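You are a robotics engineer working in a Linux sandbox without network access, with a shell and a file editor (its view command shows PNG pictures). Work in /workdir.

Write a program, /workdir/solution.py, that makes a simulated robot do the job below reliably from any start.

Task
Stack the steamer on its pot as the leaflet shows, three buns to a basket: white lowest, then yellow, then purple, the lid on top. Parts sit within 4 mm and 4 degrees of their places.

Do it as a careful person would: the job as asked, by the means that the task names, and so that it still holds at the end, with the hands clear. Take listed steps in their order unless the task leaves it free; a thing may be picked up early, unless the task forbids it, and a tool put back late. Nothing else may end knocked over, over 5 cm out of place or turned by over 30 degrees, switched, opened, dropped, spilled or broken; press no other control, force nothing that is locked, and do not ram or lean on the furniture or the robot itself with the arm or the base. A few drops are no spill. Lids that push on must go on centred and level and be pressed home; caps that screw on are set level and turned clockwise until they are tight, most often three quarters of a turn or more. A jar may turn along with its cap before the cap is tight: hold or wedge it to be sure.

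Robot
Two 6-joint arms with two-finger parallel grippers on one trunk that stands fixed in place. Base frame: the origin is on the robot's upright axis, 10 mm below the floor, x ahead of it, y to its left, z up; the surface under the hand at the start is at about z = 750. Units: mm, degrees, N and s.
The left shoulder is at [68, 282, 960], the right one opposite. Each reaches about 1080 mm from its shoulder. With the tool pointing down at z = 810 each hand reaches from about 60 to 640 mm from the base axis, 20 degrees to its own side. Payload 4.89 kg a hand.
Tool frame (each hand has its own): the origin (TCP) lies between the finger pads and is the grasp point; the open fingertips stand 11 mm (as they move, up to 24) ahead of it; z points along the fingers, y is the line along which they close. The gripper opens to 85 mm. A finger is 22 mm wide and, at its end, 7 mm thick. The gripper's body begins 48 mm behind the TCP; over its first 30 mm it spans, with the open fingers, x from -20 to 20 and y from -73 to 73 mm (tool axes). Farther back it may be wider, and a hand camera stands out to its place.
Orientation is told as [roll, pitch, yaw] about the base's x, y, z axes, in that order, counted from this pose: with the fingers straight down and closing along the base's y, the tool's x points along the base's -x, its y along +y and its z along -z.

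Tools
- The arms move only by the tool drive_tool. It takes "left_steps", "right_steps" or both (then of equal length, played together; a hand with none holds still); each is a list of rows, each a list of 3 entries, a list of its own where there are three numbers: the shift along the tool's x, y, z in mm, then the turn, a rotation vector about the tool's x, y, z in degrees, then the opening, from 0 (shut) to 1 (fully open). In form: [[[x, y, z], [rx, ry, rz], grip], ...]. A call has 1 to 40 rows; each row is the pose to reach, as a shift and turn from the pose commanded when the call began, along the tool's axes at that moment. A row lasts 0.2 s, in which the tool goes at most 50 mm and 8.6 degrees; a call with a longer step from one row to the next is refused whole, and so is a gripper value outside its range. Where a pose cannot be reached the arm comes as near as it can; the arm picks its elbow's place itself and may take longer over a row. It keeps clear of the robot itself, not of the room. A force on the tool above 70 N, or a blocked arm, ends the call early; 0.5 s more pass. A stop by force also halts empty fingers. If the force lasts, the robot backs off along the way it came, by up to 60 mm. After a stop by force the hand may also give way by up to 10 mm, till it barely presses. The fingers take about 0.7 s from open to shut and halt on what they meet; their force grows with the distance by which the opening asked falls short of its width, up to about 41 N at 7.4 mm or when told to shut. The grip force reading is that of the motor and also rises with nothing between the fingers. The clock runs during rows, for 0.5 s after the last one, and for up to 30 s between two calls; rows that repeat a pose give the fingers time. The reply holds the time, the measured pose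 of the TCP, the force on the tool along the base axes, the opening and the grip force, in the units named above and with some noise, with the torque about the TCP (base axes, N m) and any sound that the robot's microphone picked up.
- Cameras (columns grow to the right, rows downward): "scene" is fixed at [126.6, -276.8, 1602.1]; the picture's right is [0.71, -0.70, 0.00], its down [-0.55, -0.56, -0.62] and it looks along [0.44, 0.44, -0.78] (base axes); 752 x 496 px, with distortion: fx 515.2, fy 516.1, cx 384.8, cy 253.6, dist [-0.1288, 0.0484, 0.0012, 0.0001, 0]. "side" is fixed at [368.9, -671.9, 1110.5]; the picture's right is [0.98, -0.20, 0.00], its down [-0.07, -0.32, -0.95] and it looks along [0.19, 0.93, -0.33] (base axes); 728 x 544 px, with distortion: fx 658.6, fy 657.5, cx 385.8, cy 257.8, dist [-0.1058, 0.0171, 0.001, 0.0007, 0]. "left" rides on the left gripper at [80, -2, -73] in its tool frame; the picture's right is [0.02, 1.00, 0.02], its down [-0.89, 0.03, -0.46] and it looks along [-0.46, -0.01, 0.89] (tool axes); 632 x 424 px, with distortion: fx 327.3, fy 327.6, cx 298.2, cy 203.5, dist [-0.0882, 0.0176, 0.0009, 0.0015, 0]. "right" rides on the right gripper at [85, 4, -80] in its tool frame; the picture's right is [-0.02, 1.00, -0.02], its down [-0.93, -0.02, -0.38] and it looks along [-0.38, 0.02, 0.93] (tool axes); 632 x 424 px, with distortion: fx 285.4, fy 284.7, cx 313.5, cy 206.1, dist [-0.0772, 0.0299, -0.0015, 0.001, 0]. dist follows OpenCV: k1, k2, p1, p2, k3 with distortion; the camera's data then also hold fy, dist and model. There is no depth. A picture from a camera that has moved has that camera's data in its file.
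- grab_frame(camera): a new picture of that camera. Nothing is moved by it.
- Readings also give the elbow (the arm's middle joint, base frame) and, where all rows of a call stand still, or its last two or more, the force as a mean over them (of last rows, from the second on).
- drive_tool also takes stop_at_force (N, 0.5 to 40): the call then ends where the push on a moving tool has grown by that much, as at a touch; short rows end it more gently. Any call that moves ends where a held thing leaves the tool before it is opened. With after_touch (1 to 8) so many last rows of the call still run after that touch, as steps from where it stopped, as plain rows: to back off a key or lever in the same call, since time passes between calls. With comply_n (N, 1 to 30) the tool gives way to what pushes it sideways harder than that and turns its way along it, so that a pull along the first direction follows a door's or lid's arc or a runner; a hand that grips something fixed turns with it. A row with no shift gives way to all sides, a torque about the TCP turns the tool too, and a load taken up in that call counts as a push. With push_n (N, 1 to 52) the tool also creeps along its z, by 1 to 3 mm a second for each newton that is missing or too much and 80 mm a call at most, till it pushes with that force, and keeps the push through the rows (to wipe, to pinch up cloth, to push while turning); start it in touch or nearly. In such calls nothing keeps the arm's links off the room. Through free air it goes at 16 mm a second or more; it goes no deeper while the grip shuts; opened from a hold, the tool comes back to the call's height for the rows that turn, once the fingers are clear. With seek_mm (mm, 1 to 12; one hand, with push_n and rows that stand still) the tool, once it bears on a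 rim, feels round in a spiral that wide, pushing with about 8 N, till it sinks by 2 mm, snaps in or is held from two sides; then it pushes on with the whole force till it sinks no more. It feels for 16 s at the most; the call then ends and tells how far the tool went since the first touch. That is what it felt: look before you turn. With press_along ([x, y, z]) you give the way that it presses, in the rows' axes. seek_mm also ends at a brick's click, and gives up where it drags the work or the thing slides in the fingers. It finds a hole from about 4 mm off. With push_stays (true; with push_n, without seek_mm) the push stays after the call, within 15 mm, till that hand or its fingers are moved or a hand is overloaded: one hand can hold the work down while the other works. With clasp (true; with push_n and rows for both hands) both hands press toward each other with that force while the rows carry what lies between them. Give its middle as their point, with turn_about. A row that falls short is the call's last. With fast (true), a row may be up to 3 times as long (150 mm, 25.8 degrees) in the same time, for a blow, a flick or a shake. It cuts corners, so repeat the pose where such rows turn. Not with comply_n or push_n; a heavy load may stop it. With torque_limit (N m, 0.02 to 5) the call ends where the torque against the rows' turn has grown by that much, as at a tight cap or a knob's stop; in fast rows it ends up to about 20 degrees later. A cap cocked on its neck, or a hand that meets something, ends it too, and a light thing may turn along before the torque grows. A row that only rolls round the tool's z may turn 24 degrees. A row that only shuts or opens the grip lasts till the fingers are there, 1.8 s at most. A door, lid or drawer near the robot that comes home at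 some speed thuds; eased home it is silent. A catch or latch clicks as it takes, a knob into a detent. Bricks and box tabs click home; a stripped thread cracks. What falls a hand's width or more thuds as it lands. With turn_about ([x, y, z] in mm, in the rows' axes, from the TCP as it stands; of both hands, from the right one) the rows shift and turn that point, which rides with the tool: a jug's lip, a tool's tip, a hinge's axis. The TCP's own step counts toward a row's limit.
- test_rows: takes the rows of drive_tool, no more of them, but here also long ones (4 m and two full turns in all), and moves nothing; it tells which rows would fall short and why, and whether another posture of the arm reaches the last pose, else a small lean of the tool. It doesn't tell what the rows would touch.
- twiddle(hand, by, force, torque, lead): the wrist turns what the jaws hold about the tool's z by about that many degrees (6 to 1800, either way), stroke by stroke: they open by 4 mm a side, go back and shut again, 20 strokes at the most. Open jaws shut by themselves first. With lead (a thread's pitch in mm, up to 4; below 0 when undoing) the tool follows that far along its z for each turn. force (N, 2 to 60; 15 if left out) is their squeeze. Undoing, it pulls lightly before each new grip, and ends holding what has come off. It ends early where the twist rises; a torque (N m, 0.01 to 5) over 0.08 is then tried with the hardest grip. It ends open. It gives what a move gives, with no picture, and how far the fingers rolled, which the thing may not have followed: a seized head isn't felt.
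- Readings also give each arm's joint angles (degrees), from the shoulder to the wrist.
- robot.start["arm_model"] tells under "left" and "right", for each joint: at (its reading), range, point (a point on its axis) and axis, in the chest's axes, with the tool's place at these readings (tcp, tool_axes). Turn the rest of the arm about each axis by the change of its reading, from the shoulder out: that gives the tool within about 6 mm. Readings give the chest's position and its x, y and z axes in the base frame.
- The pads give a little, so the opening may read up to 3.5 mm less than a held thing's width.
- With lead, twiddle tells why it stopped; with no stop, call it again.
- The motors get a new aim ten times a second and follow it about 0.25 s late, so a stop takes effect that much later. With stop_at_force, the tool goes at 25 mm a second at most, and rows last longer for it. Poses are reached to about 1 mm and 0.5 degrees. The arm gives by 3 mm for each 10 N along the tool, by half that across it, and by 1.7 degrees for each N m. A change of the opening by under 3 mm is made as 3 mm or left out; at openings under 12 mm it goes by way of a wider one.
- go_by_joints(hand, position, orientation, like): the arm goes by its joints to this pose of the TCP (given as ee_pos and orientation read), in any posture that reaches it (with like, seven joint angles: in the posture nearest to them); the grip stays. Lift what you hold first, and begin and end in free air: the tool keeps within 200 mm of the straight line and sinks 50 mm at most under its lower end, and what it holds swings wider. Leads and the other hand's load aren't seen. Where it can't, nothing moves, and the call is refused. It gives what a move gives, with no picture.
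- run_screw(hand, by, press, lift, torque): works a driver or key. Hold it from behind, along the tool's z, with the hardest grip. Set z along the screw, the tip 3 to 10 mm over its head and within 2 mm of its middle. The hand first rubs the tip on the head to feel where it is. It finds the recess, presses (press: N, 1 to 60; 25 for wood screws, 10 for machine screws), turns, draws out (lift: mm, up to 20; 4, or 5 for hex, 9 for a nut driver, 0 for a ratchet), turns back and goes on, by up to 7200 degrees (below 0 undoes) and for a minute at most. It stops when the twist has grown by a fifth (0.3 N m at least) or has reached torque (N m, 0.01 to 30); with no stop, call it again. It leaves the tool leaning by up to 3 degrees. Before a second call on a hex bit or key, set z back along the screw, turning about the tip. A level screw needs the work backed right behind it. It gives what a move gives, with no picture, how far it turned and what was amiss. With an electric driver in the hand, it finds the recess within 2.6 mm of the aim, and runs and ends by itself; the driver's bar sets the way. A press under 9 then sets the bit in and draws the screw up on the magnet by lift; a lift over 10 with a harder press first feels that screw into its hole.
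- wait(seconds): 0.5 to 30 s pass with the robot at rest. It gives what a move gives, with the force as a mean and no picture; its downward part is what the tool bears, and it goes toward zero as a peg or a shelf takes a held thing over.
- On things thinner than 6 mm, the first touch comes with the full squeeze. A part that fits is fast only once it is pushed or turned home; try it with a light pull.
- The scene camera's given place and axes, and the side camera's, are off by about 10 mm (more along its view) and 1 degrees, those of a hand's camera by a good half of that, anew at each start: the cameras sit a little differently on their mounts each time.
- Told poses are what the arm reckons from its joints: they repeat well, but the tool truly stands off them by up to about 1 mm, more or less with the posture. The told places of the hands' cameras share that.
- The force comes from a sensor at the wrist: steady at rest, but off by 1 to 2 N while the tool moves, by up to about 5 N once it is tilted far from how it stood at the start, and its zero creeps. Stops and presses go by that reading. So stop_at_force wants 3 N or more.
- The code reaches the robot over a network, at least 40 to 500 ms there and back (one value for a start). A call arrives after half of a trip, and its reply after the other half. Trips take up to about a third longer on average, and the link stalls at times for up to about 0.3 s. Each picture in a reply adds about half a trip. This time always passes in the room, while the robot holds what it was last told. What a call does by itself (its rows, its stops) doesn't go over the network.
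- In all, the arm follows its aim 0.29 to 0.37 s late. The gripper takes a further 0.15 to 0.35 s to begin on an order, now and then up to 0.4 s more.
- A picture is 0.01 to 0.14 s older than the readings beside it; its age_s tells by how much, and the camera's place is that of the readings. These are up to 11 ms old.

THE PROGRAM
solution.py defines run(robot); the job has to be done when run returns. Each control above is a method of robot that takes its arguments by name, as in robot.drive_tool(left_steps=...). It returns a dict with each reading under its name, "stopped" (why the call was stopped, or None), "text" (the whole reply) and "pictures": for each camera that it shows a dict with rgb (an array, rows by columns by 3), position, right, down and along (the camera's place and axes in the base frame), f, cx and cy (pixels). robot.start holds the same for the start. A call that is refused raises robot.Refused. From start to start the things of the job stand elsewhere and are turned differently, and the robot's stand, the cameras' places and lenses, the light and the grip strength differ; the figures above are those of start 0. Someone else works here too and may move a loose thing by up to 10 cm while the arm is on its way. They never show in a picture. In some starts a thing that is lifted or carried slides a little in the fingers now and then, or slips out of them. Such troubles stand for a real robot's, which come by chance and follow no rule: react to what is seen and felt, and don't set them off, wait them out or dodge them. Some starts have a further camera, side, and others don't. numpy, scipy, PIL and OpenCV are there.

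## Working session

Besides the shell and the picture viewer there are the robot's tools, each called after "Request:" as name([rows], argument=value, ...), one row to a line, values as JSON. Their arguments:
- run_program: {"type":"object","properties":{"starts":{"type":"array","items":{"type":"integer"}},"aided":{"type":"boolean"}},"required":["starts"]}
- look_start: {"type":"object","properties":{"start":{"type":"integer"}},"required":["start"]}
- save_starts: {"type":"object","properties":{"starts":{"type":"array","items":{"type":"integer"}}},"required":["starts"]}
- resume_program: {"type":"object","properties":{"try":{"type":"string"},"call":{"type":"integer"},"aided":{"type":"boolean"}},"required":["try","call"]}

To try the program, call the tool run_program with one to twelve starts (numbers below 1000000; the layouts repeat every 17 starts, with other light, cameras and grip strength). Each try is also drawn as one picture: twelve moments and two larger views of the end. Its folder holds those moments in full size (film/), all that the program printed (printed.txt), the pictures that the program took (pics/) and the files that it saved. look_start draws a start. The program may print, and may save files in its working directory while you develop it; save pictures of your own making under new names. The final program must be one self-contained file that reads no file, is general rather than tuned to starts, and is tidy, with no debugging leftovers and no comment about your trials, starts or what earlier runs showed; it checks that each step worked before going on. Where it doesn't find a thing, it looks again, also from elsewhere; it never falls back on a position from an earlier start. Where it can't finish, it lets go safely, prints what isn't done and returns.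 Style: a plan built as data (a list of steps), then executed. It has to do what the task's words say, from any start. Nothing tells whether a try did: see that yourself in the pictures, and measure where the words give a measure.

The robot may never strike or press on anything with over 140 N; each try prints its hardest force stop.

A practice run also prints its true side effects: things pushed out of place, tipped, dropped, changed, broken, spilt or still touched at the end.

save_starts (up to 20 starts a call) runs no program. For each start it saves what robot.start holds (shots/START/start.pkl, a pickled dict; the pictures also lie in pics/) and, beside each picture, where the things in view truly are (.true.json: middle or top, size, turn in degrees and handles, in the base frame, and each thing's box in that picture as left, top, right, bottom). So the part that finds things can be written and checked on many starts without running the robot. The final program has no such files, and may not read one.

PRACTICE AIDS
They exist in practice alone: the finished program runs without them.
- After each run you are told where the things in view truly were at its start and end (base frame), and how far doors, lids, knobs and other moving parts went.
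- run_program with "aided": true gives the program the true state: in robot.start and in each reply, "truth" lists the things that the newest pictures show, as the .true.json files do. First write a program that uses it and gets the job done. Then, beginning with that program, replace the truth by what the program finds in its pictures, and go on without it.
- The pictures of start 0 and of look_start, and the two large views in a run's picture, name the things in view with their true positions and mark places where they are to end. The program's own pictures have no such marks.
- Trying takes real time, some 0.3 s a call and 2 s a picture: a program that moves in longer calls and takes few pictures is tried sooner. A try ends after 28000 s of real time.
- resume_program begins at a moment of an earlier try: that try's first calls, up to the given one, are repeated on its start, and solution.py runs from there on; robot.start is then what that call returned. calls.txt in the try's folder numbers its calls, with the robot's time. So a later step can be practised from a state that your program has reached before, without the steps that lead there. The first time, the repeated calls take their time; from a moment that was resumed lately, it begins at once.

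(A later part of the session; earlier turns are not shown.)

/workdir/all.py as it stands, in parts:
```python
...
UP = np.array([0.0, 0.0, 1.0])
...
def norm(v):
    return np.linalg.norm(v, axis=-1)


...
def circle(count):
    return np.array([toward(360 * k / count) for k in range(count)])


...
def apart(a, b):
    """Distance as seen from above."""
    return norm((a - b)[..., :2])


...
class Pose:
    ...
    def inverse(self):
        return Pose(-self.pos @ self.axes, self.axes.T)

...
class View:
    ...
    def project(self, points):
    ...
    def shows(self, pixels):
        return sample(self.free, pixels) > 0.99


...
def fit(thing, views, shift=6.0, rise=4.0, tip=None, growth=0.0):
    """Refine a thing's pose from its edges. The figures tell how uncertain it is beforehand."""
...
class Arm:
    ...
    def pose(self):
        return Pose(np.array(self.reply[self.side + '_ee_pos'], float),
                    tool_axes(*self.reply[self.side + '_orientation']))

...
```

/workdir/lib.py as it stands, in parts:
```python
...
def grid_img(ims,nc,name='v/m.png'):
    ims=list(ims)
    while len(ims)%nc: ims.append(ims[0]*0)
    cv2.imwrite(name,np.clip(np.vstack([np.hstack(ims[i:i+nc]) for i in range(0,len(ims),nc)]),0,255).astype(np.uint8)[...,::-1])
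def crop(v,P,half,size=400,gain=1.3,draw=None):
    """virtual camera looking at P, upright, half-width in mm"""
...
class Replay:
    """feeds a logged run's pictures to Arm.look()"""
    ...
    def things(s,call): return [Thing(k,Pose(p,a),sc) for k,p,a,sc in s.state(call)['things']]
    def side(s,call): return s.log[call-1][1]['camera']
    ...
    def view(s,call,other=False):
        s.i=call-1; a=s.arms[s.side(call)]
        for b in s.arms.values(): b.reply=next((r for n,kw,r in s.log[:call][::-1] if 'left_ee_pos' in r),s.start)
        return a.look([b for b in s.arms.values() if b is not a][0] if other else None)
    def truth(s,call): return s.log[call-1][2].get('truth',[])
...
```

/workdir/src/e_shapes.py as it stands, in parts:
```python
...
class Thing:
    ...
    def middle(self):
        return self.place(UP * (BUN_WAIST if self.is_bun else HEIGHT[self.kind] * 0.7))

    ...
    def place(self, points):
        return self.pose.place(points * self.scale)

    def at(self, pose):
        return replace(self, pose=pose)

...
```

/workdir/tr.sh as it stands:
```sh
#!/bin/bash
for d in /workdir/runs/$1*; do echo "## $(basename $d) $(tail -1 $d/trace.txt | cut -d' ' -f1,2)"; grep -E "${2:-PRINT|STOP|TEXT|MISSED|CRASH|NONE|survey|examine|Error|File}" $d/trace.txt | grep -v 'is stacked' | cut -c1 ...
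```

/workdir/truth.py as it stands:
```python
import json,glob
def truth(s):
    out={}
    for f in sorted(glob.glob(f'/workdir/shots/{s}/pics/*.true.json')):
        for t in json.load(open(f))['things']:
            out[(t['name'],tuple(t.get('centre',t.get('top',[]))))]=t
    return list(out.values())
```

Request:
run_program(starts=[104,105,111,113,117,118], aided=true)

```text
start 104: the program ran to its end; ended at 643 s after 324 calls; force stops 0; side effects: none; picture: runs/014_start104/film.png
truly, at the start (base frame, mm): steamer pot middle [811.0, 58.0, 777.0], turned -115.0 degrees; bamboo steamer basket middle [1104.0, 265.0, 777.0], turned 166.0 degrees; frozen white bun middle [688.0, -18.0, 762.0], turned -9.0 degrees; frozen white bun middle [711.0, -315.0, 762.0], turned -120.0 degrees; frozen white bun middle [762.0, -224.0, 762.0], turned 23.0 degrees; bamboo steamer basket middle [989.0, 394.0, 777.0], turned -32.0 degrees; frozen yellow bun middle [606.0, -228.0, 762.0], turned 146.0 degrees; frozen yellow bun middle [556.0, -127.0, 762.0], turned -176.0 degrees; frozen yellow bun middle [787.0, -129.0, 762.0], turned -71.0 degrees; bamboo steamer basket middle [860.0, 264.0, 777.0], turned 26.0 degrees; frozen purple bun middle [518.0, -194.0, 762.0], turned -138.0 degrees; frozen purple bun middle [676.0, -134.0, 762.0], turned 151.0 degrees; frozen purple bun middle [733.0, -92.0, 762.0], turned -112.0 degrees; bamboo steamer lid middle [1007.0, 129.0, 775.0], turned 133.0 degrees; tea towel middle [586.0, -391.0, 764.0], its own corners [[609.0, -314.0, 740.0], [531.0, -349.0, 751.0], [595.0, -469.0, 762.0], [554.0, -435.0, 808.0]], 15% lying open; green bun board middle [678.0, -162.0, 743.0], turned -128.0 degrees
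truly, at the end (base frame, mm): steamer pot middle [811.0, 58.0, 777.0], turned -115.0 degrees; bamboo steamer basket middle [810.0, 60.0, 936.0], turned 65.0 degrees; frozen white bun middle [840.0, 79.0, 836.0], turned -34.0 degrees; frozen white bun middle [815.0, 23.0, 836.0], turned -160.0 degrees; frozen white bun middle [780.0, 72.0, 836.0], turned -122.0 degrees; bamboo steamer basket middle [812.0, 59.0, 886.0], turned -116.0 degrees; frozen yellow bun middle [815.0, 22.0, 886.0], turned 106.0 degrees; frozen yellow bun middle [781.0, 74.0, 886.0], turned -171.0 degrees; frozen yellow bun middle [840.0, 79.0, 886.0], turned -126.0 degrees; bamboo steamer basket middle [812.0, 59.0, 836.0], turned 65.0 degrees; frozen purple bun middle [781.0, 75.0, 936.0], turned -118.0 degrees; frozen purple bun middle [814.0, 24.0, 936.0], turned 95.0 degrees; frozen purple bun middle [840.0, 80.0, 936.0], turned -76.0 degrees; bamboo steamer lid middle [811.0, 59.0, 984.0], turned 157.0 degrees; green bun board middle [678.0, -162.0, 743.0], turned -128.0 degrees; bun steamer leaflet middle [987.0, -215.0, 872.0], turned -128.0 degrees

start 105: the program ran to its end; ended at 786 s after 385 calls; force stops 0; side effects: none; picture: runs/014_start105/film.png
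truly, at the start (base frame, mm): steamer pot middle [663.0, 294.0, 771.0], turned -95.0 degrees; bamboo steamer basket middle [540.0, 488.0, 770.0], turned 56.0 degrees; frozen white bun middle [518.0, 50.0, 748.0], turned -158.0 degrees; frozen white bun middle [781.0, 158.0, 756.0], turned -128.0 degrees; frozen white bun middle [719.0, 38.0, 756.0], turned -94.0 degrees; bamboo steamer basket middle [717.0, 460.0, 770.0], turned -9.0 degrees; frozen yellow bun middle [750.0, -36.0, 756.0], turned -71.0 degrees; frozen yellow bun middle [821.0, 76.0, 756.0], turned -99.0 degrees; frozen yellow bun middle [615.0, 10.0, 756.0], turned 8.0 degrees; bamboo steamer basket middle [729.0, 656.0, 770.0], turned 55.0 degrees; frozen purple bun middle [801.0, -16.0, 756.0], turned -87.0 degrees; frozen purple bun middle [705.0, 155.0, 756.0], turned 28.0 degrees; frozen purple bun middle [617.0, -52.0, 756.0], turned -81.0 degrees; bamboo steamer lid middle [558.0, 660.0, 768.0], turned -17.0 degrees; green basket board middle [637.0, 570.0, 736.0], turned -93.0 degrees; green bun board middle [707.0, 43.0, 736.0], turned -84.0 degrees
truly, at the end (base frame, mm): steamer pot middle [663.0, 294.0, 771.0], turned -95.0 degrees; bamboo steamer basket middle [665.0, 293.0, 884.0], turned 85.0 degrees; frozen white bun middle [679.0, 262.0, 832.0], turned -13.0 degrees; frozen white bun middle [684.0, 324.0, 832.0], turned -175.0 degrees; frozen white bun middle [627.0, 297.0, 832.0], turned -83.0 degrees; bamboo steamer basket middle [663.0, 294.0, 832.0], turned -93.0 degrees; frozen yellow bun middle [679.0, 261.0, 884.0], turned 63.0 degrees; frozen yellow bun middle [685.0, 323.0, 884.0], turned -74.0 degrees; frozen yellow bun middle [628.0, 296.0, 884.0], turned 64.0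 degrees; bamboo steamer basket middle [664.0, 293.0, 936.0], turned 85.0 degrees; frozen purple bun middle [629.0, 296.0, 936.0], turned 43.0 degrees; frozen purple bun middle [685.0, 323.0, 936.0], turned -37.0 degrees; frozen purple bun middle [679.0, 261.0, 936.0], turned 105.0 degrees; bamboo steamer lid middle [664.0, 293.0, 986.0], turned -15.0 degrees; green bun board middle [707.0, 43.0, 736.0], turned -84.0 degrees; tea towel middle [803.0, -185.0, 756.0], its own corners [[765.0, -114.0, 733.0], [734.0, -194.0, 744.0], [864.0, -234.0, 755.0], [811.0, -239.0, 801.0]], 15% lying open

start 111: the program ran to its end; ended at 990 s after 467 calls; force stops 0; side effects: none; picture: runs/014_start111/film.png
truly, at the start (base frame, mm): steamer pot middle [773.0, 93.0, 780.0], turned -117.0 degrees; bamboo steamer basket middle [908.0, 448.0, 780.0], turned 87.0 degrees; frozen white bun middle [725.0, -94.0, 766.0], turned 121.0 degrees; frozen white bun middle [705.0, -185.0, 766.0], turned -152.0 degrees; frozen white bun middle [827.0, -187.0, 766.0], turned 6.0 degrees; bamboo steamer basket middle [719.0, 496.0, 777.0], turned 134.0 degrees; frozen yellow bun middle [685.0, -270.0, 766.0], turned -88.0 degrees; frozen yellow bun middle [653.0, -87.0, 766.0], turned 50.0 degrees; frozen yellow bun middle [840.0, -309.0, 758.0], turned -176.0 degrees; bamboo steamer basket middle [774.0, 284.0, 780.0], turned -14.0 degrees; frozen purple bun middle [598.0, -252.0, 766.0], turned -9.0 degrees; frozen purple bun middle [637.0, -140.0, 766.0], turned 120.0 degrees; frozen purple bun middle [890.0, -92.0, 758.0], turned -174.0 degrees; bamboo steamer lid middle [939.0, 271.0, 778.0], turned 12.0 degrees; tea towel middle [740.0, -430.0,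 767.0], its own corners [[729.0, -350.0, 744.0], [672.0, -414.0, 754.0], [780.0, -496.0, 766.0], [728.0, -482.0, 812.0]], 15% lying open; green bun board middle [724.0, -172.0, 747.0], turned -104.0 degrees
truly, at the end (base frame, mm): steamer pot middle [773.0, 93.0, 780.0], turned -117.0 degrees; bamboo steamer basket middle [773.0, 92.0, 889.0], turned 63.0 degrees; frozen white bun middle [802.0, 112.0, 839.0], turned 139.0 degrees; frozen white bun middle [776.0, 56.0, 839.0], turned 170.0 degrees; frozen white bun middle [742.0, 107.0, 839.0], turned -20.0 degrees; bamboo steamer basket middle [773.0, 92.0, 939.0], turned 63.0 degrees; frozen yellow bun middle [775.0, 57.0, 889.0], turned -139.0 degrees; frozen yellow bun middle [743.0, 108.0, 889.0], turned 159.0 degrees; frozen yellow bun middle [803.0, 113.0, 889.0], turned -128.0 degrees; bamboo steamer basket middle [773.0, 92.0, 839.0], turned -118.0 degrees; frozen purple bun middle [775.0, 56.0, 939.0], turned -50.0 degrees; frozen purple bun middle [743.0, 109.0, 939.0], turned -161.0 degrees; frozen purple bun middle [803.0, 113.0, 939.0], turned -156.0 degrees; bamboo steamer lid middle [773.0, 93.0, 987.0], turned 0.0 degrees; green bun board middle [724.0, -172.0, 747.0], turned -104.0 degrees; bun steamer leaflet middle [1034.0, -106.0, 876.0], turned -105.0 degrees

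start 113: the program ran to its end; ended at 649 s after 353 calls; force stops 0; side effects: none; picture: runs/014_start113/film.png
truly, at the start (base frame, mm): steamer pot middle [611.0, 294.0, 767.0], turned -96.0 degrees; bamboo steamer basket middle [550.0, 458.0, 767.0], turned 118.0 degrees; frozen white bun middle [516.0, 81.0, 746.0], turned -137.0 degrees; frozen white bun middle [741.0, -49.0, 755.0], turned -75.0 degrees; frozen white bun middle [790.0, 45.0, 755.0], turned -4.0 degrees; bamboo steamer basket middle [450.0, 660.0, 766.0], turned 105.0 degrees; frozen yellow bun middle [663.0, -7.0, 755.0], turned 167.0 degrees; frozen yellow bun middle [664.0, 171.0, 755.0], turned -157.0 degrees; frozen yellow bun middle [596.0, -11.0, 755.0], turned 51.0 degrees; bamboo steamer basket middle [712.0, 479.0, 767.0], turned 136.0 degrees; frozen purple bun middle [578.0, -67.0, 755.0], turned 28.0 degrees; frozen purple bun middle [701.0, 127.0, 755.0], turned 168.0 degrees; frozen purple bun middle [761.0, 106.0, 755.0], turned 128.0 degrees; bamboo steamer lid middle [727.0, 662.0, 765.0], turned -104.0 degrees; green bun board middle [671.0, 53.0, 736.0], turned -86.0 degrees; green basket board middle [630.0, 578.0, 735.0], turned -87.0 degrees
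truly, at the end (base frame, mm): steamer pot middle [611.0, 294.0, 767.0], turned -96.0 degrees; bamboo steamer basket middle [611.0, 294.0, 824.0], turned 84.0 degrees; frozen white bun middle [624.0, 264.0, 824.0], turned 7.0 degrees; frozen white bun middle [579.0, 299.0, 824.0], turned -113.0 degrees; frozen white bun middle [631.0, 322.0, 824.0], turned 19.0 degrees; bamboo steamer basket middle [612.0, 294.0, 920.0], turned 84.0 degrees; frozen yellow bun middle [624.0, 264.0, 872.0], turned -49.0 degrees; frozen yellow bun middle [630.0, 321.0, 872.0], turned 166.0 degrees; frozen yellow bun middle [577.0, 297.0, 872.0], turned 14.0 degrees; bamboo steamer basket middle [610.0, 294.0, 872.0], turned 83.0 degrees; frozen purple bun middle [626.0, 264.0, 920.0], turned 171.0 degrees; frozen purple bun middle [632.0, 322.0, 920.0], turned -169.0 degrees; frozen purple bun middle [578.0, 298.0, 920.0], turned 123.0 degrees; bamboo steamer lid middle [612.0, 294.0, 966.0], turned -140.0 degrees; green bun board middle [671.0, 53.0, 736.0], turned -86.0 degrees; tea towel middle [759.0, -179.0, 756.0], its own corners [[724.0, -107.0, 732.0], [690.0, -185.0, 743.0], [819.0, -229.0, 754.0], [766.0, -233.0, 800.0]], 15% lying open

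start 117: the program ran to its end; ended at 695 s after 397 calls; force stops 0; side effects: none; picture: runs/014_start117/film.png
truly, at the start (base frame, mm): steamer pot middle [762.0, 76.0, 782.0], turned -119.0 degrees; bamboo steamer basket middle [902.0, 418.0, 781.0], turned 1.0 degrees; frozen white bun middle [632.0, -124.0, 766.0], turned 1.0 degrees; frozen white bun middle [700.0, -63.0, 766.0], turned 108.0 degrees; frozen white bun middle [751.0, -215.0, 766.0], turned 64.0 degrees; bamboo steamer basket middle [1060.0, 354.0, 781.0], turned 10.0 degrees; frozen yellow bun middle [567.0, -59.0, 766.0], turned 3.0 degrees; frozen yellow bun middle [773.0, -69.0, 766.0], turned 60.0 degrees; frozen yellow bun middle [703.0, -255.0, 766.0], turned -148.0 degrees; bamboo steamer basket middle [984.0, 190.0, 781.0], turned -149.0 degrees; frozen purple bun middle [722.0, -120.0, 766.0], turned 100.0 degrees; frozen purple bun middle [616.0, -43.0, 766.0], turned -28.0 degrees; frozen purple bun middle [646.0, -241.0, 766.0], turned 113.0 degrees; bamboo steamer lid middle [821.0, 261.0, 779.0], turned -113.0 degrees; tea towel middle [585.0, -381.0, 766.0], its own corners [[603.0, -303.0, 742.0], [527.0, -342.0, 753.0], [599.0, -458.0, 764.0], [556.0, -427.0, 810.0]], 15% lying open; green bun board middle [661.0, -136.0, 746.0], turned -121.0 degrees
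truly, at the end (base frame, mm): steamer pot middle [762.0, 76.0, 782.0], turned -119.0 degrees; bamboo steamer basket middle [762.0, 76.0, 898.0], turned 60.0 degrees; frozen white bun middle [731.0, 93.0, 845.0], turned -14.0 degrees; frozen white bun middle [796.0, 95.0, 845.0], turned 64.0 degrees; frozen white bun middle [763.0, 38.0, 845.0], turned 154.0 degrees; bamboo steamer basket middle [762.0, 75.0, 952.0], turned -121.0 degrees; frozen yellow bun middle [730.0, 95.0, 898.0], turned -56.0 degrees; frozen yellow bun middle [794.0, 94.0, 898.0], turned 46.0 degrees; frozen yellow bun middle [762.0, 39.0, 898.0], turned -58.0 degrees; bamboo steamer basket middle [763.0, 75.0, 845.0], turned -119.0 degrees; frozen purple bun middle [763.0, 38.0, 952.0], turned -35.0 degrees; frozen purple bun middle [796.0, 94.0, 952.0], turned -28.0 degrees; frozen purple bun middle [731.0, 94.0, 952.0], turned -37.0 degrees; bamboo steamer lid middle [763.0, 76.0, 1004.0], turned -128.0 degrees; green bun board middle [661.0, -136.0, 746.0], turned -121.0 degrees; bun steamer leaflet middle [974.0, -181.0, 874.0], turned -125.0 degrees

start 118: the program ran to its end; ended at 1215 s after 638 calls; force stops 0; side effects: none; picture: runs/014_start118/film.png
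truly, at the start (base frame, mm): steamer pot middle [676.0, 65.0, 785.0], turned -91.0 degrees; bamboo steamer basket middle [660.0, 241.0, 784.0], turned 87.0 degrees; frozen white bun middle [625.0, -81.0, 769.0], turned 173.0 degrees; frozen white bun middle [714.0, -285.0, 769.0], turned 73.0 degrees; frozen white bun middle [716.0, -93.0, 769.0], turned 12.0 degrees; bamboo steamer basket middle [707.0, 423.0, 784.0], turned -22.0 degrees; frozen yellow bun middle [529.0, -161.0, 761.0], turned -136.0 degrees; frozen yellow bun middle [582.0, -255.0, 769.0], turned -83.0 degrees; frozen yellow bun middle [642.0, -184.0, 769.0], turned -10.0 degrees; bamboo steamer basket middle [849.0, 221.0, 784.0], turned -33.0 degrees; frozen purple bun middle [734.0, -196.0, 769.0], turned -26.0 degrees; frozen purple bun middle [641.0, -254.0, 769.0], turned 40.0 degrees; frozen purple bun middle [807.0, -103.0, 769.0], turned -39.0 degrees; bamboo steamer lid middle [889.0, 398.0, 782.0], turned -103.0 degrees; tea towel middle [674.0, -443.0, 768.0], its own corners [[660.0, -364.0, 745.0], [605.0, -430.0, 755.0], [716.0, -509.0, 767.0], [664.0, -497.0, 813.0]], 15% lying open; green bun board middle [672.0, -186.0, 748.0], turned -100.0 degrees
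truly, at the end (base frame, mm): steamer pot middle [676.0, 65.0, 785.0], turned -91.0 degrees; bamboo steamer basket middle [677.0, 63.0, 850.0], turned 87.0 degrees; frozen white bun middle [698.0, 98.0, 850.0], turned -142.0 degrees; frozen white bun middle [695.0, 30.0, 850.0], turned 177.0 degrees; frozen white bun middle [639.0, 65.0, 850.0], turned -4.0 degrees; bamboo steamer basket middle [678.0, 64.0, 961.0], turned -89.0 degrees; frozen yellow bun middle [640.0, 65.0, 906.0], turned -153.0 degrees; frozen yellow bun middle [696.0, 31.0, 906.0], turned 36.0 degrees; frozen yellow bun middle [697.0, 97.0, 906.0], turned 43.0 degrees; bamboo steamer basket middle [678.0, 64.0, 906.0], turned -91.0 degrees; frozen purple bun middle [640.0, 66.0, 961.0], turned -26.0 degrees; frozen purple bun middle [696.0, 31.0, 961.0], turned 159.0 degrees; frozen purple bun middle [697.0, 99.0, 961.0], turned 6.0 degrees; bamboo steamer lid middle [677.0, 64.0, 1015.0], turned -178.0 degrees; green bun board middle [672.0, -186.0, 748.0], turned -100.0 degrees; tea towel middle [674.0, -443.0, 768.0], its own corners [[660.0, -364.0, 745.0], [605.0, -430.0, 755.0], [716.0, -509.0, 767.0], [664.0, -497.0, 813.0]], 15% lying open
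```

```bash
cd /workdir && ./tr.sh 014 "" 135 30
```

```text
## 014_start104 324 642s
54 92s survey 739.46 966 [811.6  58.1 739.4] bbblpppwwwyyy 450
## 014_start105 385 786s
53 90s survey 732.29 999 [663.8 293.6 733. ] bbblpppwwwyyy 481
105 208s  again yellow NONE
214 433s examine yellow [741.  18. 752.] 0.99 -> 0.99 | err [ 1.  -0.5  0.6] tilt 0.0/0
327 694s STOP stopped in row 9 (left hand): the held thing left the tool; the commanded pose is now the measured one
327 694s PRINT lid on tier 4: the left hand was stopped: stopped in row 9 (left hand): the held thing left the tool; the commanded pose
356 734s  again lid NONE
356 734s survey 732.29 999 [663.8 293.7 733. ] l 414
## 014_start111 467 990s
54 98s survey 742.77 958 [773.7  92.9 743.3] bbblpppwwwyyy 380
105 219s PRINT white bun in basket 1: the fingers closed to 0 mm
135 267s  again basket NONE
135 267s survey 742.77 958 [773.6  92.8 742.7] Wbblpppwyyy 335
167 342s examine white [ 751. -224.  761.] 0.73 -> 0.87 | err [ 0.8 -0.2 -0. ] tilt 11.9/0
187 390s MISSED white [ 0.4 -4.7  1.2] 0.88  | err [0.7 0.3 0.3] tilt 0.0/0
255 536s STOP stopped in row 9 (left hand): the held thing left the tool; the commanded pose is now the measured one
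255 536s PRINT yellow bun in basket 2: the left hand was stopped: stopped in row 9 (left hand): the held thing left the tool; the comma
290 598s  again basket NONE
290 598s survey 742.77 958 [773.6  92.8 743.3] Yblpppy 378
341 714s examine yellow [ 686. -177.  762.] 0.99 -> 0.99 | err [-0.1 -0.2 -0.2] tilt 0.0/0
## 014_start113 353 650s
53 78s survey 731.24 922 [610.8 294.3 733. ] BPWbblppwwyyy 444
128 220s examine white [515.  81. 743.] 0.57 -> 0.87 | err [-0.6  0.6  0.9] tilt 0.0/0
238 431s examine basket [449. 660. 776.] 0.59 -> 0.86 | err [ 0.3 -0.4 -0.2] tilt 5.4/5 yaw 0.4
308 560s examine purple [578. -67. 752.] 0.66 -> 0.98 | err [ 0.2  0.8 -0.2] tilt 0.0/0
## 014_start117 397 695s
53 77s survey 741.24 1027 [762.3  75.6 742.7] bbblpppwwwyyy 366
137 229s MISSED white [ 2.1  1.6 -0.5] 0.95  | err [-0.1  0.5  0.3] tilt 0.0/0
146 247s PRINT white bun in basket 1: the part was not seen in the fingers
181 296s  again basket NONE
181 296s survey 741.24 1027 [762.3  75.8 743.1] bblpppyyy 303
226 375s MISSED yellow [ 2.7  0.7 -0.8] 0.96  | err [ 1.  -0.7  0.8] tilt 0.0/0
## 014_start118 638 1215s
55 94s survey 744.45 1063 [676.7  64.3 746.6] bbblpppwwwyyy 376
184 357s MISSED yellow [ 1.7  2.7 -0.3] 0.98  | err [ 0.9 -0.2  1.5] tilt 0.0/0
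192 373s  again basket NONE
192 373s PRINT yellow bun in basket 2: the top of the stack was not seen
226 426s  again basket NONE
226 426s survey 744.45 1063 [676.1  63.8 746. ] blpppyy 332
230 438s MISSED yellow [ 2.2  3.  -0.1] 0.96  | err [-0.5 -0.7  1.2] tilt 0.0/0
239 457s  again basket NONE
239 457s PRINT yellow bun in basket 2: the top of the stack was not seen
273 508s  again basket NONE
273 508s survey 744.45 1063 [676.1  63.8 746. ] blpppyy 431
277 520s MISSED yellow [2.7 3.4 0.2] 0.94  | err [-0.6 -0.1  1.7] tilt 0.0/0
286 538s  again basket NONE
286 538s PRINT yellow bun in basket 2: the top of the stack was not seen
320 591s  again basket NONE
320 591s survey 744.45 1063 [676.1  63.8 745.6] blpppyy 448
324 604s MISSED yellow [2.  3.4 0.5] 0.93  | err [-0.1 -0.2  2. ] tilt 0.0/0
333 623s  again basket NONE
333 623s PRINT yellow bun in basket 2: the top of the stack was not seen
367 675s  again basket NONE
367 675s survey 744.45 1063 [676.1  63.8 746.1] blpppyy 306
371 687s MISSED yellow [ 3.   3.9 -0.1] 0.94  | err [-0.6 -0.6  1.2] tilt 0.0/0
380 707s  again basket NONE
380 707s PRINT yellow bun in basket 2: the top of the stack was not seen
414 760s  again basket NONE
414 760s survey 744.45 1063 [676.1  63.8 745.7] blpppyy 488
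418 773s MISSED yellow [ 3.1  3.4 -0.4] 0.96  | err [-0.3 -0.3  1.1] tilt 0.0/0
427 794s  again basket NONE
427 794s PRINT yellow bun in basket 2: the top of the stack was not seen
461 848s  again basket NONE
```

```bash
cd /workdir && awk '$1>=163 && $1<=192' runs/014_start118/trace.txt | grep -v -E 'aside|again (white|purple)|grip' | cut -c1-130; echo; awk '$1>=118 && $1<=146' runs/014_start117/trace.txt | grep -v -E 'aside|again (yellow|purple)|grip' | cut -c1-130; cat > t21.py <<'E'
from lib import *
ims=[]
for d,c in (('014_start118',192),('014_start117',146)):
    R=Replay(d); v=R.view(c); im=np.clip((v.rgb-12)*1.2,0,255).astype(np.uint8); ims.append(cv2.resize(im,None,fx=.8,fy=.8,interpolation=cv2.INTER_AREA))
grid_img(ims,2)
E
python3 t21.py
```

```text
164 315s  again basket [0.8 0.6 0.2] 0.91 | err [-0.3 -0.2  1.5] tilt 0.2/0 yaw 0.1
164 315s sits basket [0.8 0.6 0.2] 0.91 0.01 | err [-0.3 -0.2  1.5] tilt 0.2/0 yaw 0.1
164 315s ==  yellow bun in basket 2 150
164 315s choose [ 643. -184.  765.] right 23 [ -0. -10.   0.] [  0. -10.  59.]
166 321s  again yellow [-0.9  0.5  0.9] 0.95 | err [-0.   0.1  1. ] tilt 0.0/0
166 321s approach [ 642.  -183.9  765.7] | err [-0.   0.1  1. ] tilt 0.0/0
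168 325s feel False [-0.3  0.  -0.2] [-0.4 -1.   0.3]
173 338s hold [ 0.8 -0.3 -0.1] [ 0. -0. -0.] 0.88 | err [ 0.2 -1.1  1.6] tilt 0.6/1
173 338s  again basket [ 1.2  1.2 -0.3] 0.92 | err [0.9 0.8 1.1] tilt 0.8/0 yaw 0.1
175 343s feel False [-0.1 -0.1 -0.3] [0.2 0.3 0.4]
176 343s hold [ 0.9  0.1 -1.1] [-0. -0.  0.] 0.88 | err [-0.2 -2.   2.8] tilt 0.6/1
178 347s feel True [ 0.3 -0.1 10.5] [0.7 0.  2. ]
184 357s  again basket [-0.4 -0.7  0.6] 0.85 | err [0.5 0.2 1.8] tilt 0.3/0 yaw 0.1
184 357s sits basket [-0.4 -0.7  0.6] 0.85 0.00 | err [0.5 0.2 1.8] tilt 0.3/0 yaw 0.1
184 357s MISSED yellow [ 1.7  2.7 -0.3] 0.98  | err [ 0.9 -0.2  1.5] tilt 0.0/0
184 357s ==  yellow bun in basket 2 150
184 357s choose [699.  99. 903.] right 41 [  -0.   30. -120.] [  -0.   30. -121.]
186 363s  again yellow [ 0.1 -0.5  0.3] 0.83 | err [ 1.  -0.7  1.7] tilt 0.0/0
186 363s approach [699.   98.3 903.5] | err [ 1.  -0.7  1.7] tilt 0.0/0
188 368s feel False [0.4 0.1 0.3] [-0.5 -0.3  0.3]
192 373s hold [ 0.2  0.7 -0.5] [ 0. -0.  0.] 0.87 | err [-0.1  0.1  2.3] tilt 0.2/0
192 373s  again basket NONE
192 373s PRINT yellow bun in basket 2: the top of the stack was not seen

118 195s  again basket [ 0.2 -1.3 -0.5] 0.88 | err [ 0.1 -0.9  1. ] tilt 0.7/0 yaw 0.4
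118 195s sits basket [ 0.2 -1.3 -0.5] 0.88 0.99 | err [ 0.1 -0.9  1. ] tilt 0.7/0 yaw 0.4
118 195s sits white [ 0.4 -0.4 -0.5] 0.94  | err [ 0.1 -1.   0.5] tilt 0.0/0
118 195s sits white [ 2.   1.4 -0.4] 0.94  | err [-0.2  0.2  0.6] tilt 0.0/0
118 195s ==  white bun in basket 1 30
118 195s choose [ 752. -215.  764.] right 31 [ 0. 10.  0.] [ 0. 10. 90.]
120 198s  again white [-0.4  0.5  0.3] 0.93 | err [0.3 0.  2.5] tilt 0.0/0
120 198s approach [ 751.3 -215.   764.4] | err [0.3 0.  2.5] tilt 0.0/0
122 202s feel False [-0.5  0.1 -0.3] [0.  1.2 0.4]
126 212s hold [ 1.  -0.2 -0.1] [ 0. -0.  0.] 0.83 | err [ 0.8 -1.4  2.6] tilt 0.4/0
126 212s  again basket [ 0.7 -0.  -0.5] 0.89 | err [ 0.7 -0.9  0.5] tilt 0.3/0 yaw 0.2
128 216s feel False [ 0.2 -0.1 -0.7] [ 0.4  0.  -0.5]
129 216s hold [-0.4  0.3  0.7] [0. 0. 0.] 0.80 | err [ 0.7 -0.6  2. ] tilt 0.4/0
131 220s feel True [ 0.1  0.2 10.2] [ 0.  -0.2  1. ]
137 229s  again basket [-0.7  0.1  0.3] 0.90 | err [ 0.1 -0.8  0.8] tilt 0.7/0 yaw 0.4
137 229s sits basket [-0.7  0.1  0.3] 0.90 1.06 | err [ 0.1 -0.8  0.8] tilt 0.7/0 yaw 0.4
137 229s sits white [ 0.8  0.  -0.3] 0.96  | err [ 1.  -0.8  0.5] tilt 0.0/0
137 229s sits white [ 0.3 -0.3 -0.6] 0.95  | err [ 0.1 -0.9  0.2] tilt 0.0/0
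137 229s MISSED white [ 2.1  1.6 -0.5] 0.95  | err [-0.1  0.5  0.3] tilt 0.0/0
137 229s ==  white bun in basket 1 150
137 229s choose [797.  94. 841.] left 56 [   0.   20. -150.] [   0.   20. -150.]
140 238s  again white [0.5 0.5 2.8] 0.81 | err [0.5 0.9 3.1] tilt 0.0/0
140 238s approach [797.5  94.9 844. ] | err [0.5 0.9 3.1] tilt 0.0/0
142 242s feel False [-0.   0.  -0.4] [1.  0.1 0.3]
146 247s PRINT white bun in basket 1: the part was not seen in the fingers
```

View /workdir/v/m.png

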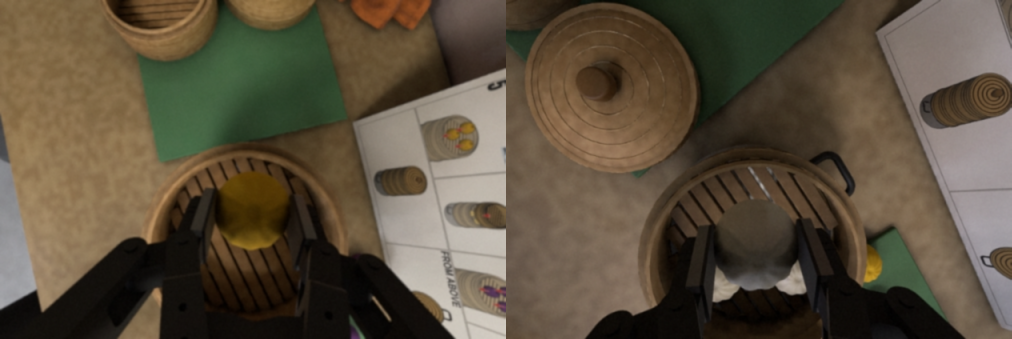

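```bash
cd /workdir && cat > t22.py <<'E'
from lib import *
import lib
D=[]
for d in sorted(glob.glob('runs/009_*')+glob.glob('runs/014_*')):
    R=Replay(d[5:]); L=[l.split() for l in open(R.dir+'/trace.txt')]
    for i,l in enumerate(L):
        if len(l)>2 and l[2]=='approach':
            c=int(l[0]); H=[int(m[0]) for m in L[i:i+14] if m[2]=='hold'][:2]
            if len(H)<2: continue
            v=R.view(c); a=R.arms[R.side(c)]; th=min(R.things(c),key=lambda t:norm(t.middle-a.pose.pos+75*UP))
            if not th.is_bun: continue
            tr=lambda c,P:min([t for t in R.truth(c) if th.kind in t['name']],key=lambda t:norm(P-t['centre']))
            t0=tr(c,th.middle)
            if t0['tilt']>3 or norm(th.middle-t0['centre'])>10: continue
            g=next(r for n,kw,r in R.log[c:] if n=='drive_tool' and list(kw.values())[0][0][2]==0); a.reply=g; gp=a.pose; hs=[]
            for h in H: vv=R.view(h); hs.append((vv,a.pose,tr(h,a.pose.pos)))
            D.append((th,v,t0,gp,hs))
print(len(D))
for base,top in ((17.6,0),(18.2,.3),(18.7,.3)):
  prof=[(base,0),(20.6,4),(21.3,10),(20.6,16),(18.3,22),(14.5,26.6+top/2),(9,29.8+top),(3,31.5+top)]
  lib.BUN_SURFACE=np.concatenate([circle(48)*r+UP*z for r,z in prof])
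  for rise,s in ((3,2),(.6,2),(.6,.5),(.6,.3)):
    E=[];sl=0
    for th,v,t0,gp,hs in D:
        f=fit(th,[v],4,rise); e=[(f.place(UP*16)-t0['centre'])@gp.axes]; held=gp.inverse()@f.pose
        for vv,p,t in hs:
            x=f.at(p@held); a,b=fit(x,[vv],s,s),fit(x,[vv],6,6); y=b if b.support>max(a.support+.2,.6) else a; sl+=y is b
            if y.support>.45: x=y
            held=p.inverse()@x.pose; e.append((x.place(UP*16)-t['centre'])@p.axes)
        E.append(e)
    E=np.array(E); print(base,rise,s,sl,'hover',E[:,0].mean(0),E[:,0].std(0),'hold',E[:,2].mean(0),E[:,2].std(0),np.sort(norm(E[:,2,:2]))[-3:])
E
python3 t22.py
```

```text
84
17.6 3 2 0 hover [ 0.31 -0.03 -0.84] [0.76 0.57 1.04] hold [ 0.83 -0.11 -1.19] [0.71 0.57 0.9 ] [2.01 2.07 2.4 ]
17.6 0.6 2 0 hover [ 0.15 -0.03 -0.5 ] [0.71 0.57 0.96] hold [ 0.79 -0.11 -1.14] [0.71 0.57 0.9 ] [1.98 2.04 2.43]
17.6 0.6 0.5 2 hover [ 0.15 -0.03 -0.5 ] [0.71 0.57 0.96] hold [ 0.43 -0.14 -0.66] [0.7  0.54 0.99] [1.77 2.25 2.38]
17.6 0.6 0.3 14 hover [ 0.15 -0.03 -0.5 ] [0.71 0.57 0.96] hold [ 0.47 -0.13 -0.71] [0.81 0.51 1.13] [2.25 2.46 2.53]
18.2 3 2 0 hover [ 0.3  -0.03 -0.8 ] [0.76 0.57 1.05] hold [ 0.51 -0.11 -0.85] [0.77 0.58 0.92] [2.01 2.07 2.4 ]
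18.2 0.6 2 0 hover [ 0.15 -0.03 -0.49] [0.7  0.57 0.97] hold [ 0.48 -0.11 -0.81] [0.77 0.57 0.92] [1.98 2.04 2.43]
18.2 0.6 0.5 2 hover [ 0.15 -0.03 -0.49] [0.7  0.57 0.97] hold [ 0.34 -0.14 -0.61] [0.73 0.55 0.98] [1.79 2.25 2.38]
18.2 0.6 0.3 10 hover [ 0.15 -0.03 -0.49] [0.7  0.57 0.97] hold [ 0.39 -0.13 -0.67] [0.81 0.51 1.09] [2.25 2.46 2.53]
18.7 3 2 0 hover [ 0.25 -0.04 -0.72] [0.78 0.57 1.09] hold [ 0.28 -0.11 -0.67] [0.93 0.57 1.01] [2.16 2.39 2.4 ]
18.7 0.6 2 0 hover [ 0.11 -0.03 -0.46] [0.71 0.57 0.98] hold [ 0.26 -0.11 -0.64] [0.92 0.56 1.  ] [2.19 2.43 2.44]
18.7 0.6 0.5 3 hover [ 0.11 -0.03 -0.46] [0.71 0.57 0.98] hold [ 0.21 -0.13 -0.55] [0.85 0.54 1.04] [2.25 2.38 3.19]
18.7 0.6 0.3 11 hover [ 0.11 -0.03 -0.46] [0.71 0.57 0.98] hold [ 0.28 -0.12 -0.62] [0.92 0.51 1.15] [2.46 2.53 3.25]
```

```bash
cd /workdir && cat > t23.py <<'E'
from lib import *
for d in ('014_start113','014_start117','014_start118'):
    R=Replay(d); K=[c for c in R.calls if c<56]; o=[]
    for c in K:
        h=R.side(c); a,b=R.log[c-2][2],R.log[c-1][2]; p=b['pictures'][h]
        n=next(r for _,_,r in R.log[c-1:] if h+'_ee_pos' in r)
        A=R.arms[h]; A.reply=a
        o.append((b['time_s']-a['time_s'],p.get('age_s'),norm(A.pose.place(A.mount.pos)-p['position'])))
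    o=np.array(o); print(d,o.min(0),o.max(0))
R=Replay('014_start113'); K=[c for c in R.calls if c<54]; K=K[6:12]+K[18:24]; V=[R.view(c,True) for c in K]; ims=[]
for t in R.things(53):
    if min(apart(t.middle,np.array(p)) for p in ([515,81,0],[449,660,0],[578,-67,0]))<10:
        W=[v for v in V if v.shows(v.project(t.middle[None]))[0]]
        print(t.kind,t.middle,[(round(float(f.support),2)) for v in W for f in [fit(t,[v],3,.1,0)]])
        ims+=([crop(v,t.middle,t.radius*1.8,130) for v in W]+[np.zeros((130,130,3))]*9)[:8]
grid_img(ims,8)
E
python3 t23.py
```

```text
Traceback (most recent call last):
  File "/workdir/t23.py", line 8, in <module>
    o.append((b['time_s']-a['time_s'],p.get('age_s'),norm(A.pose.place(A.mount.pos)-p['position'])))
              ~^^^^^^^^^^
KeyError: 'time_s'
```

View /workdir/v/m.png

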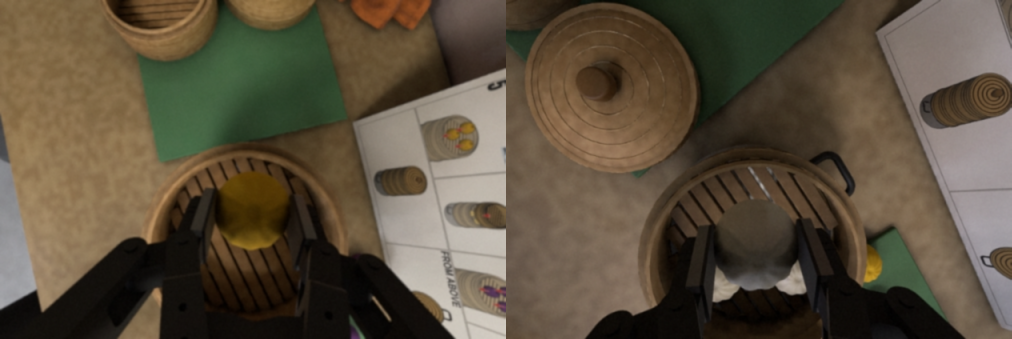

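```bash
cd /workdir && sed -i "s/b\['time_s'\]-a\['time_s'\],//" t23.py && python3 t23.py
```

```text
014_start113 [0.02 0.06] [0.05 0.71]
014_start117 [0.02 0.22] [0.05 0.69]
014_start118 [0.02 0.12] [0.05 0.65]
purple [578.4  -66.64 752.08] [0.95, 0.95, 0.95, 0.0, 0.95, 0.0, 0.0]
basket [448.98 659.68 775.5 ] [0.89, 0.88, 0.17, 0.37]
white [515.31  80.91 743.44] [0.86, 0.74, 0.67, 0.57, 0.67, 0.0]
```

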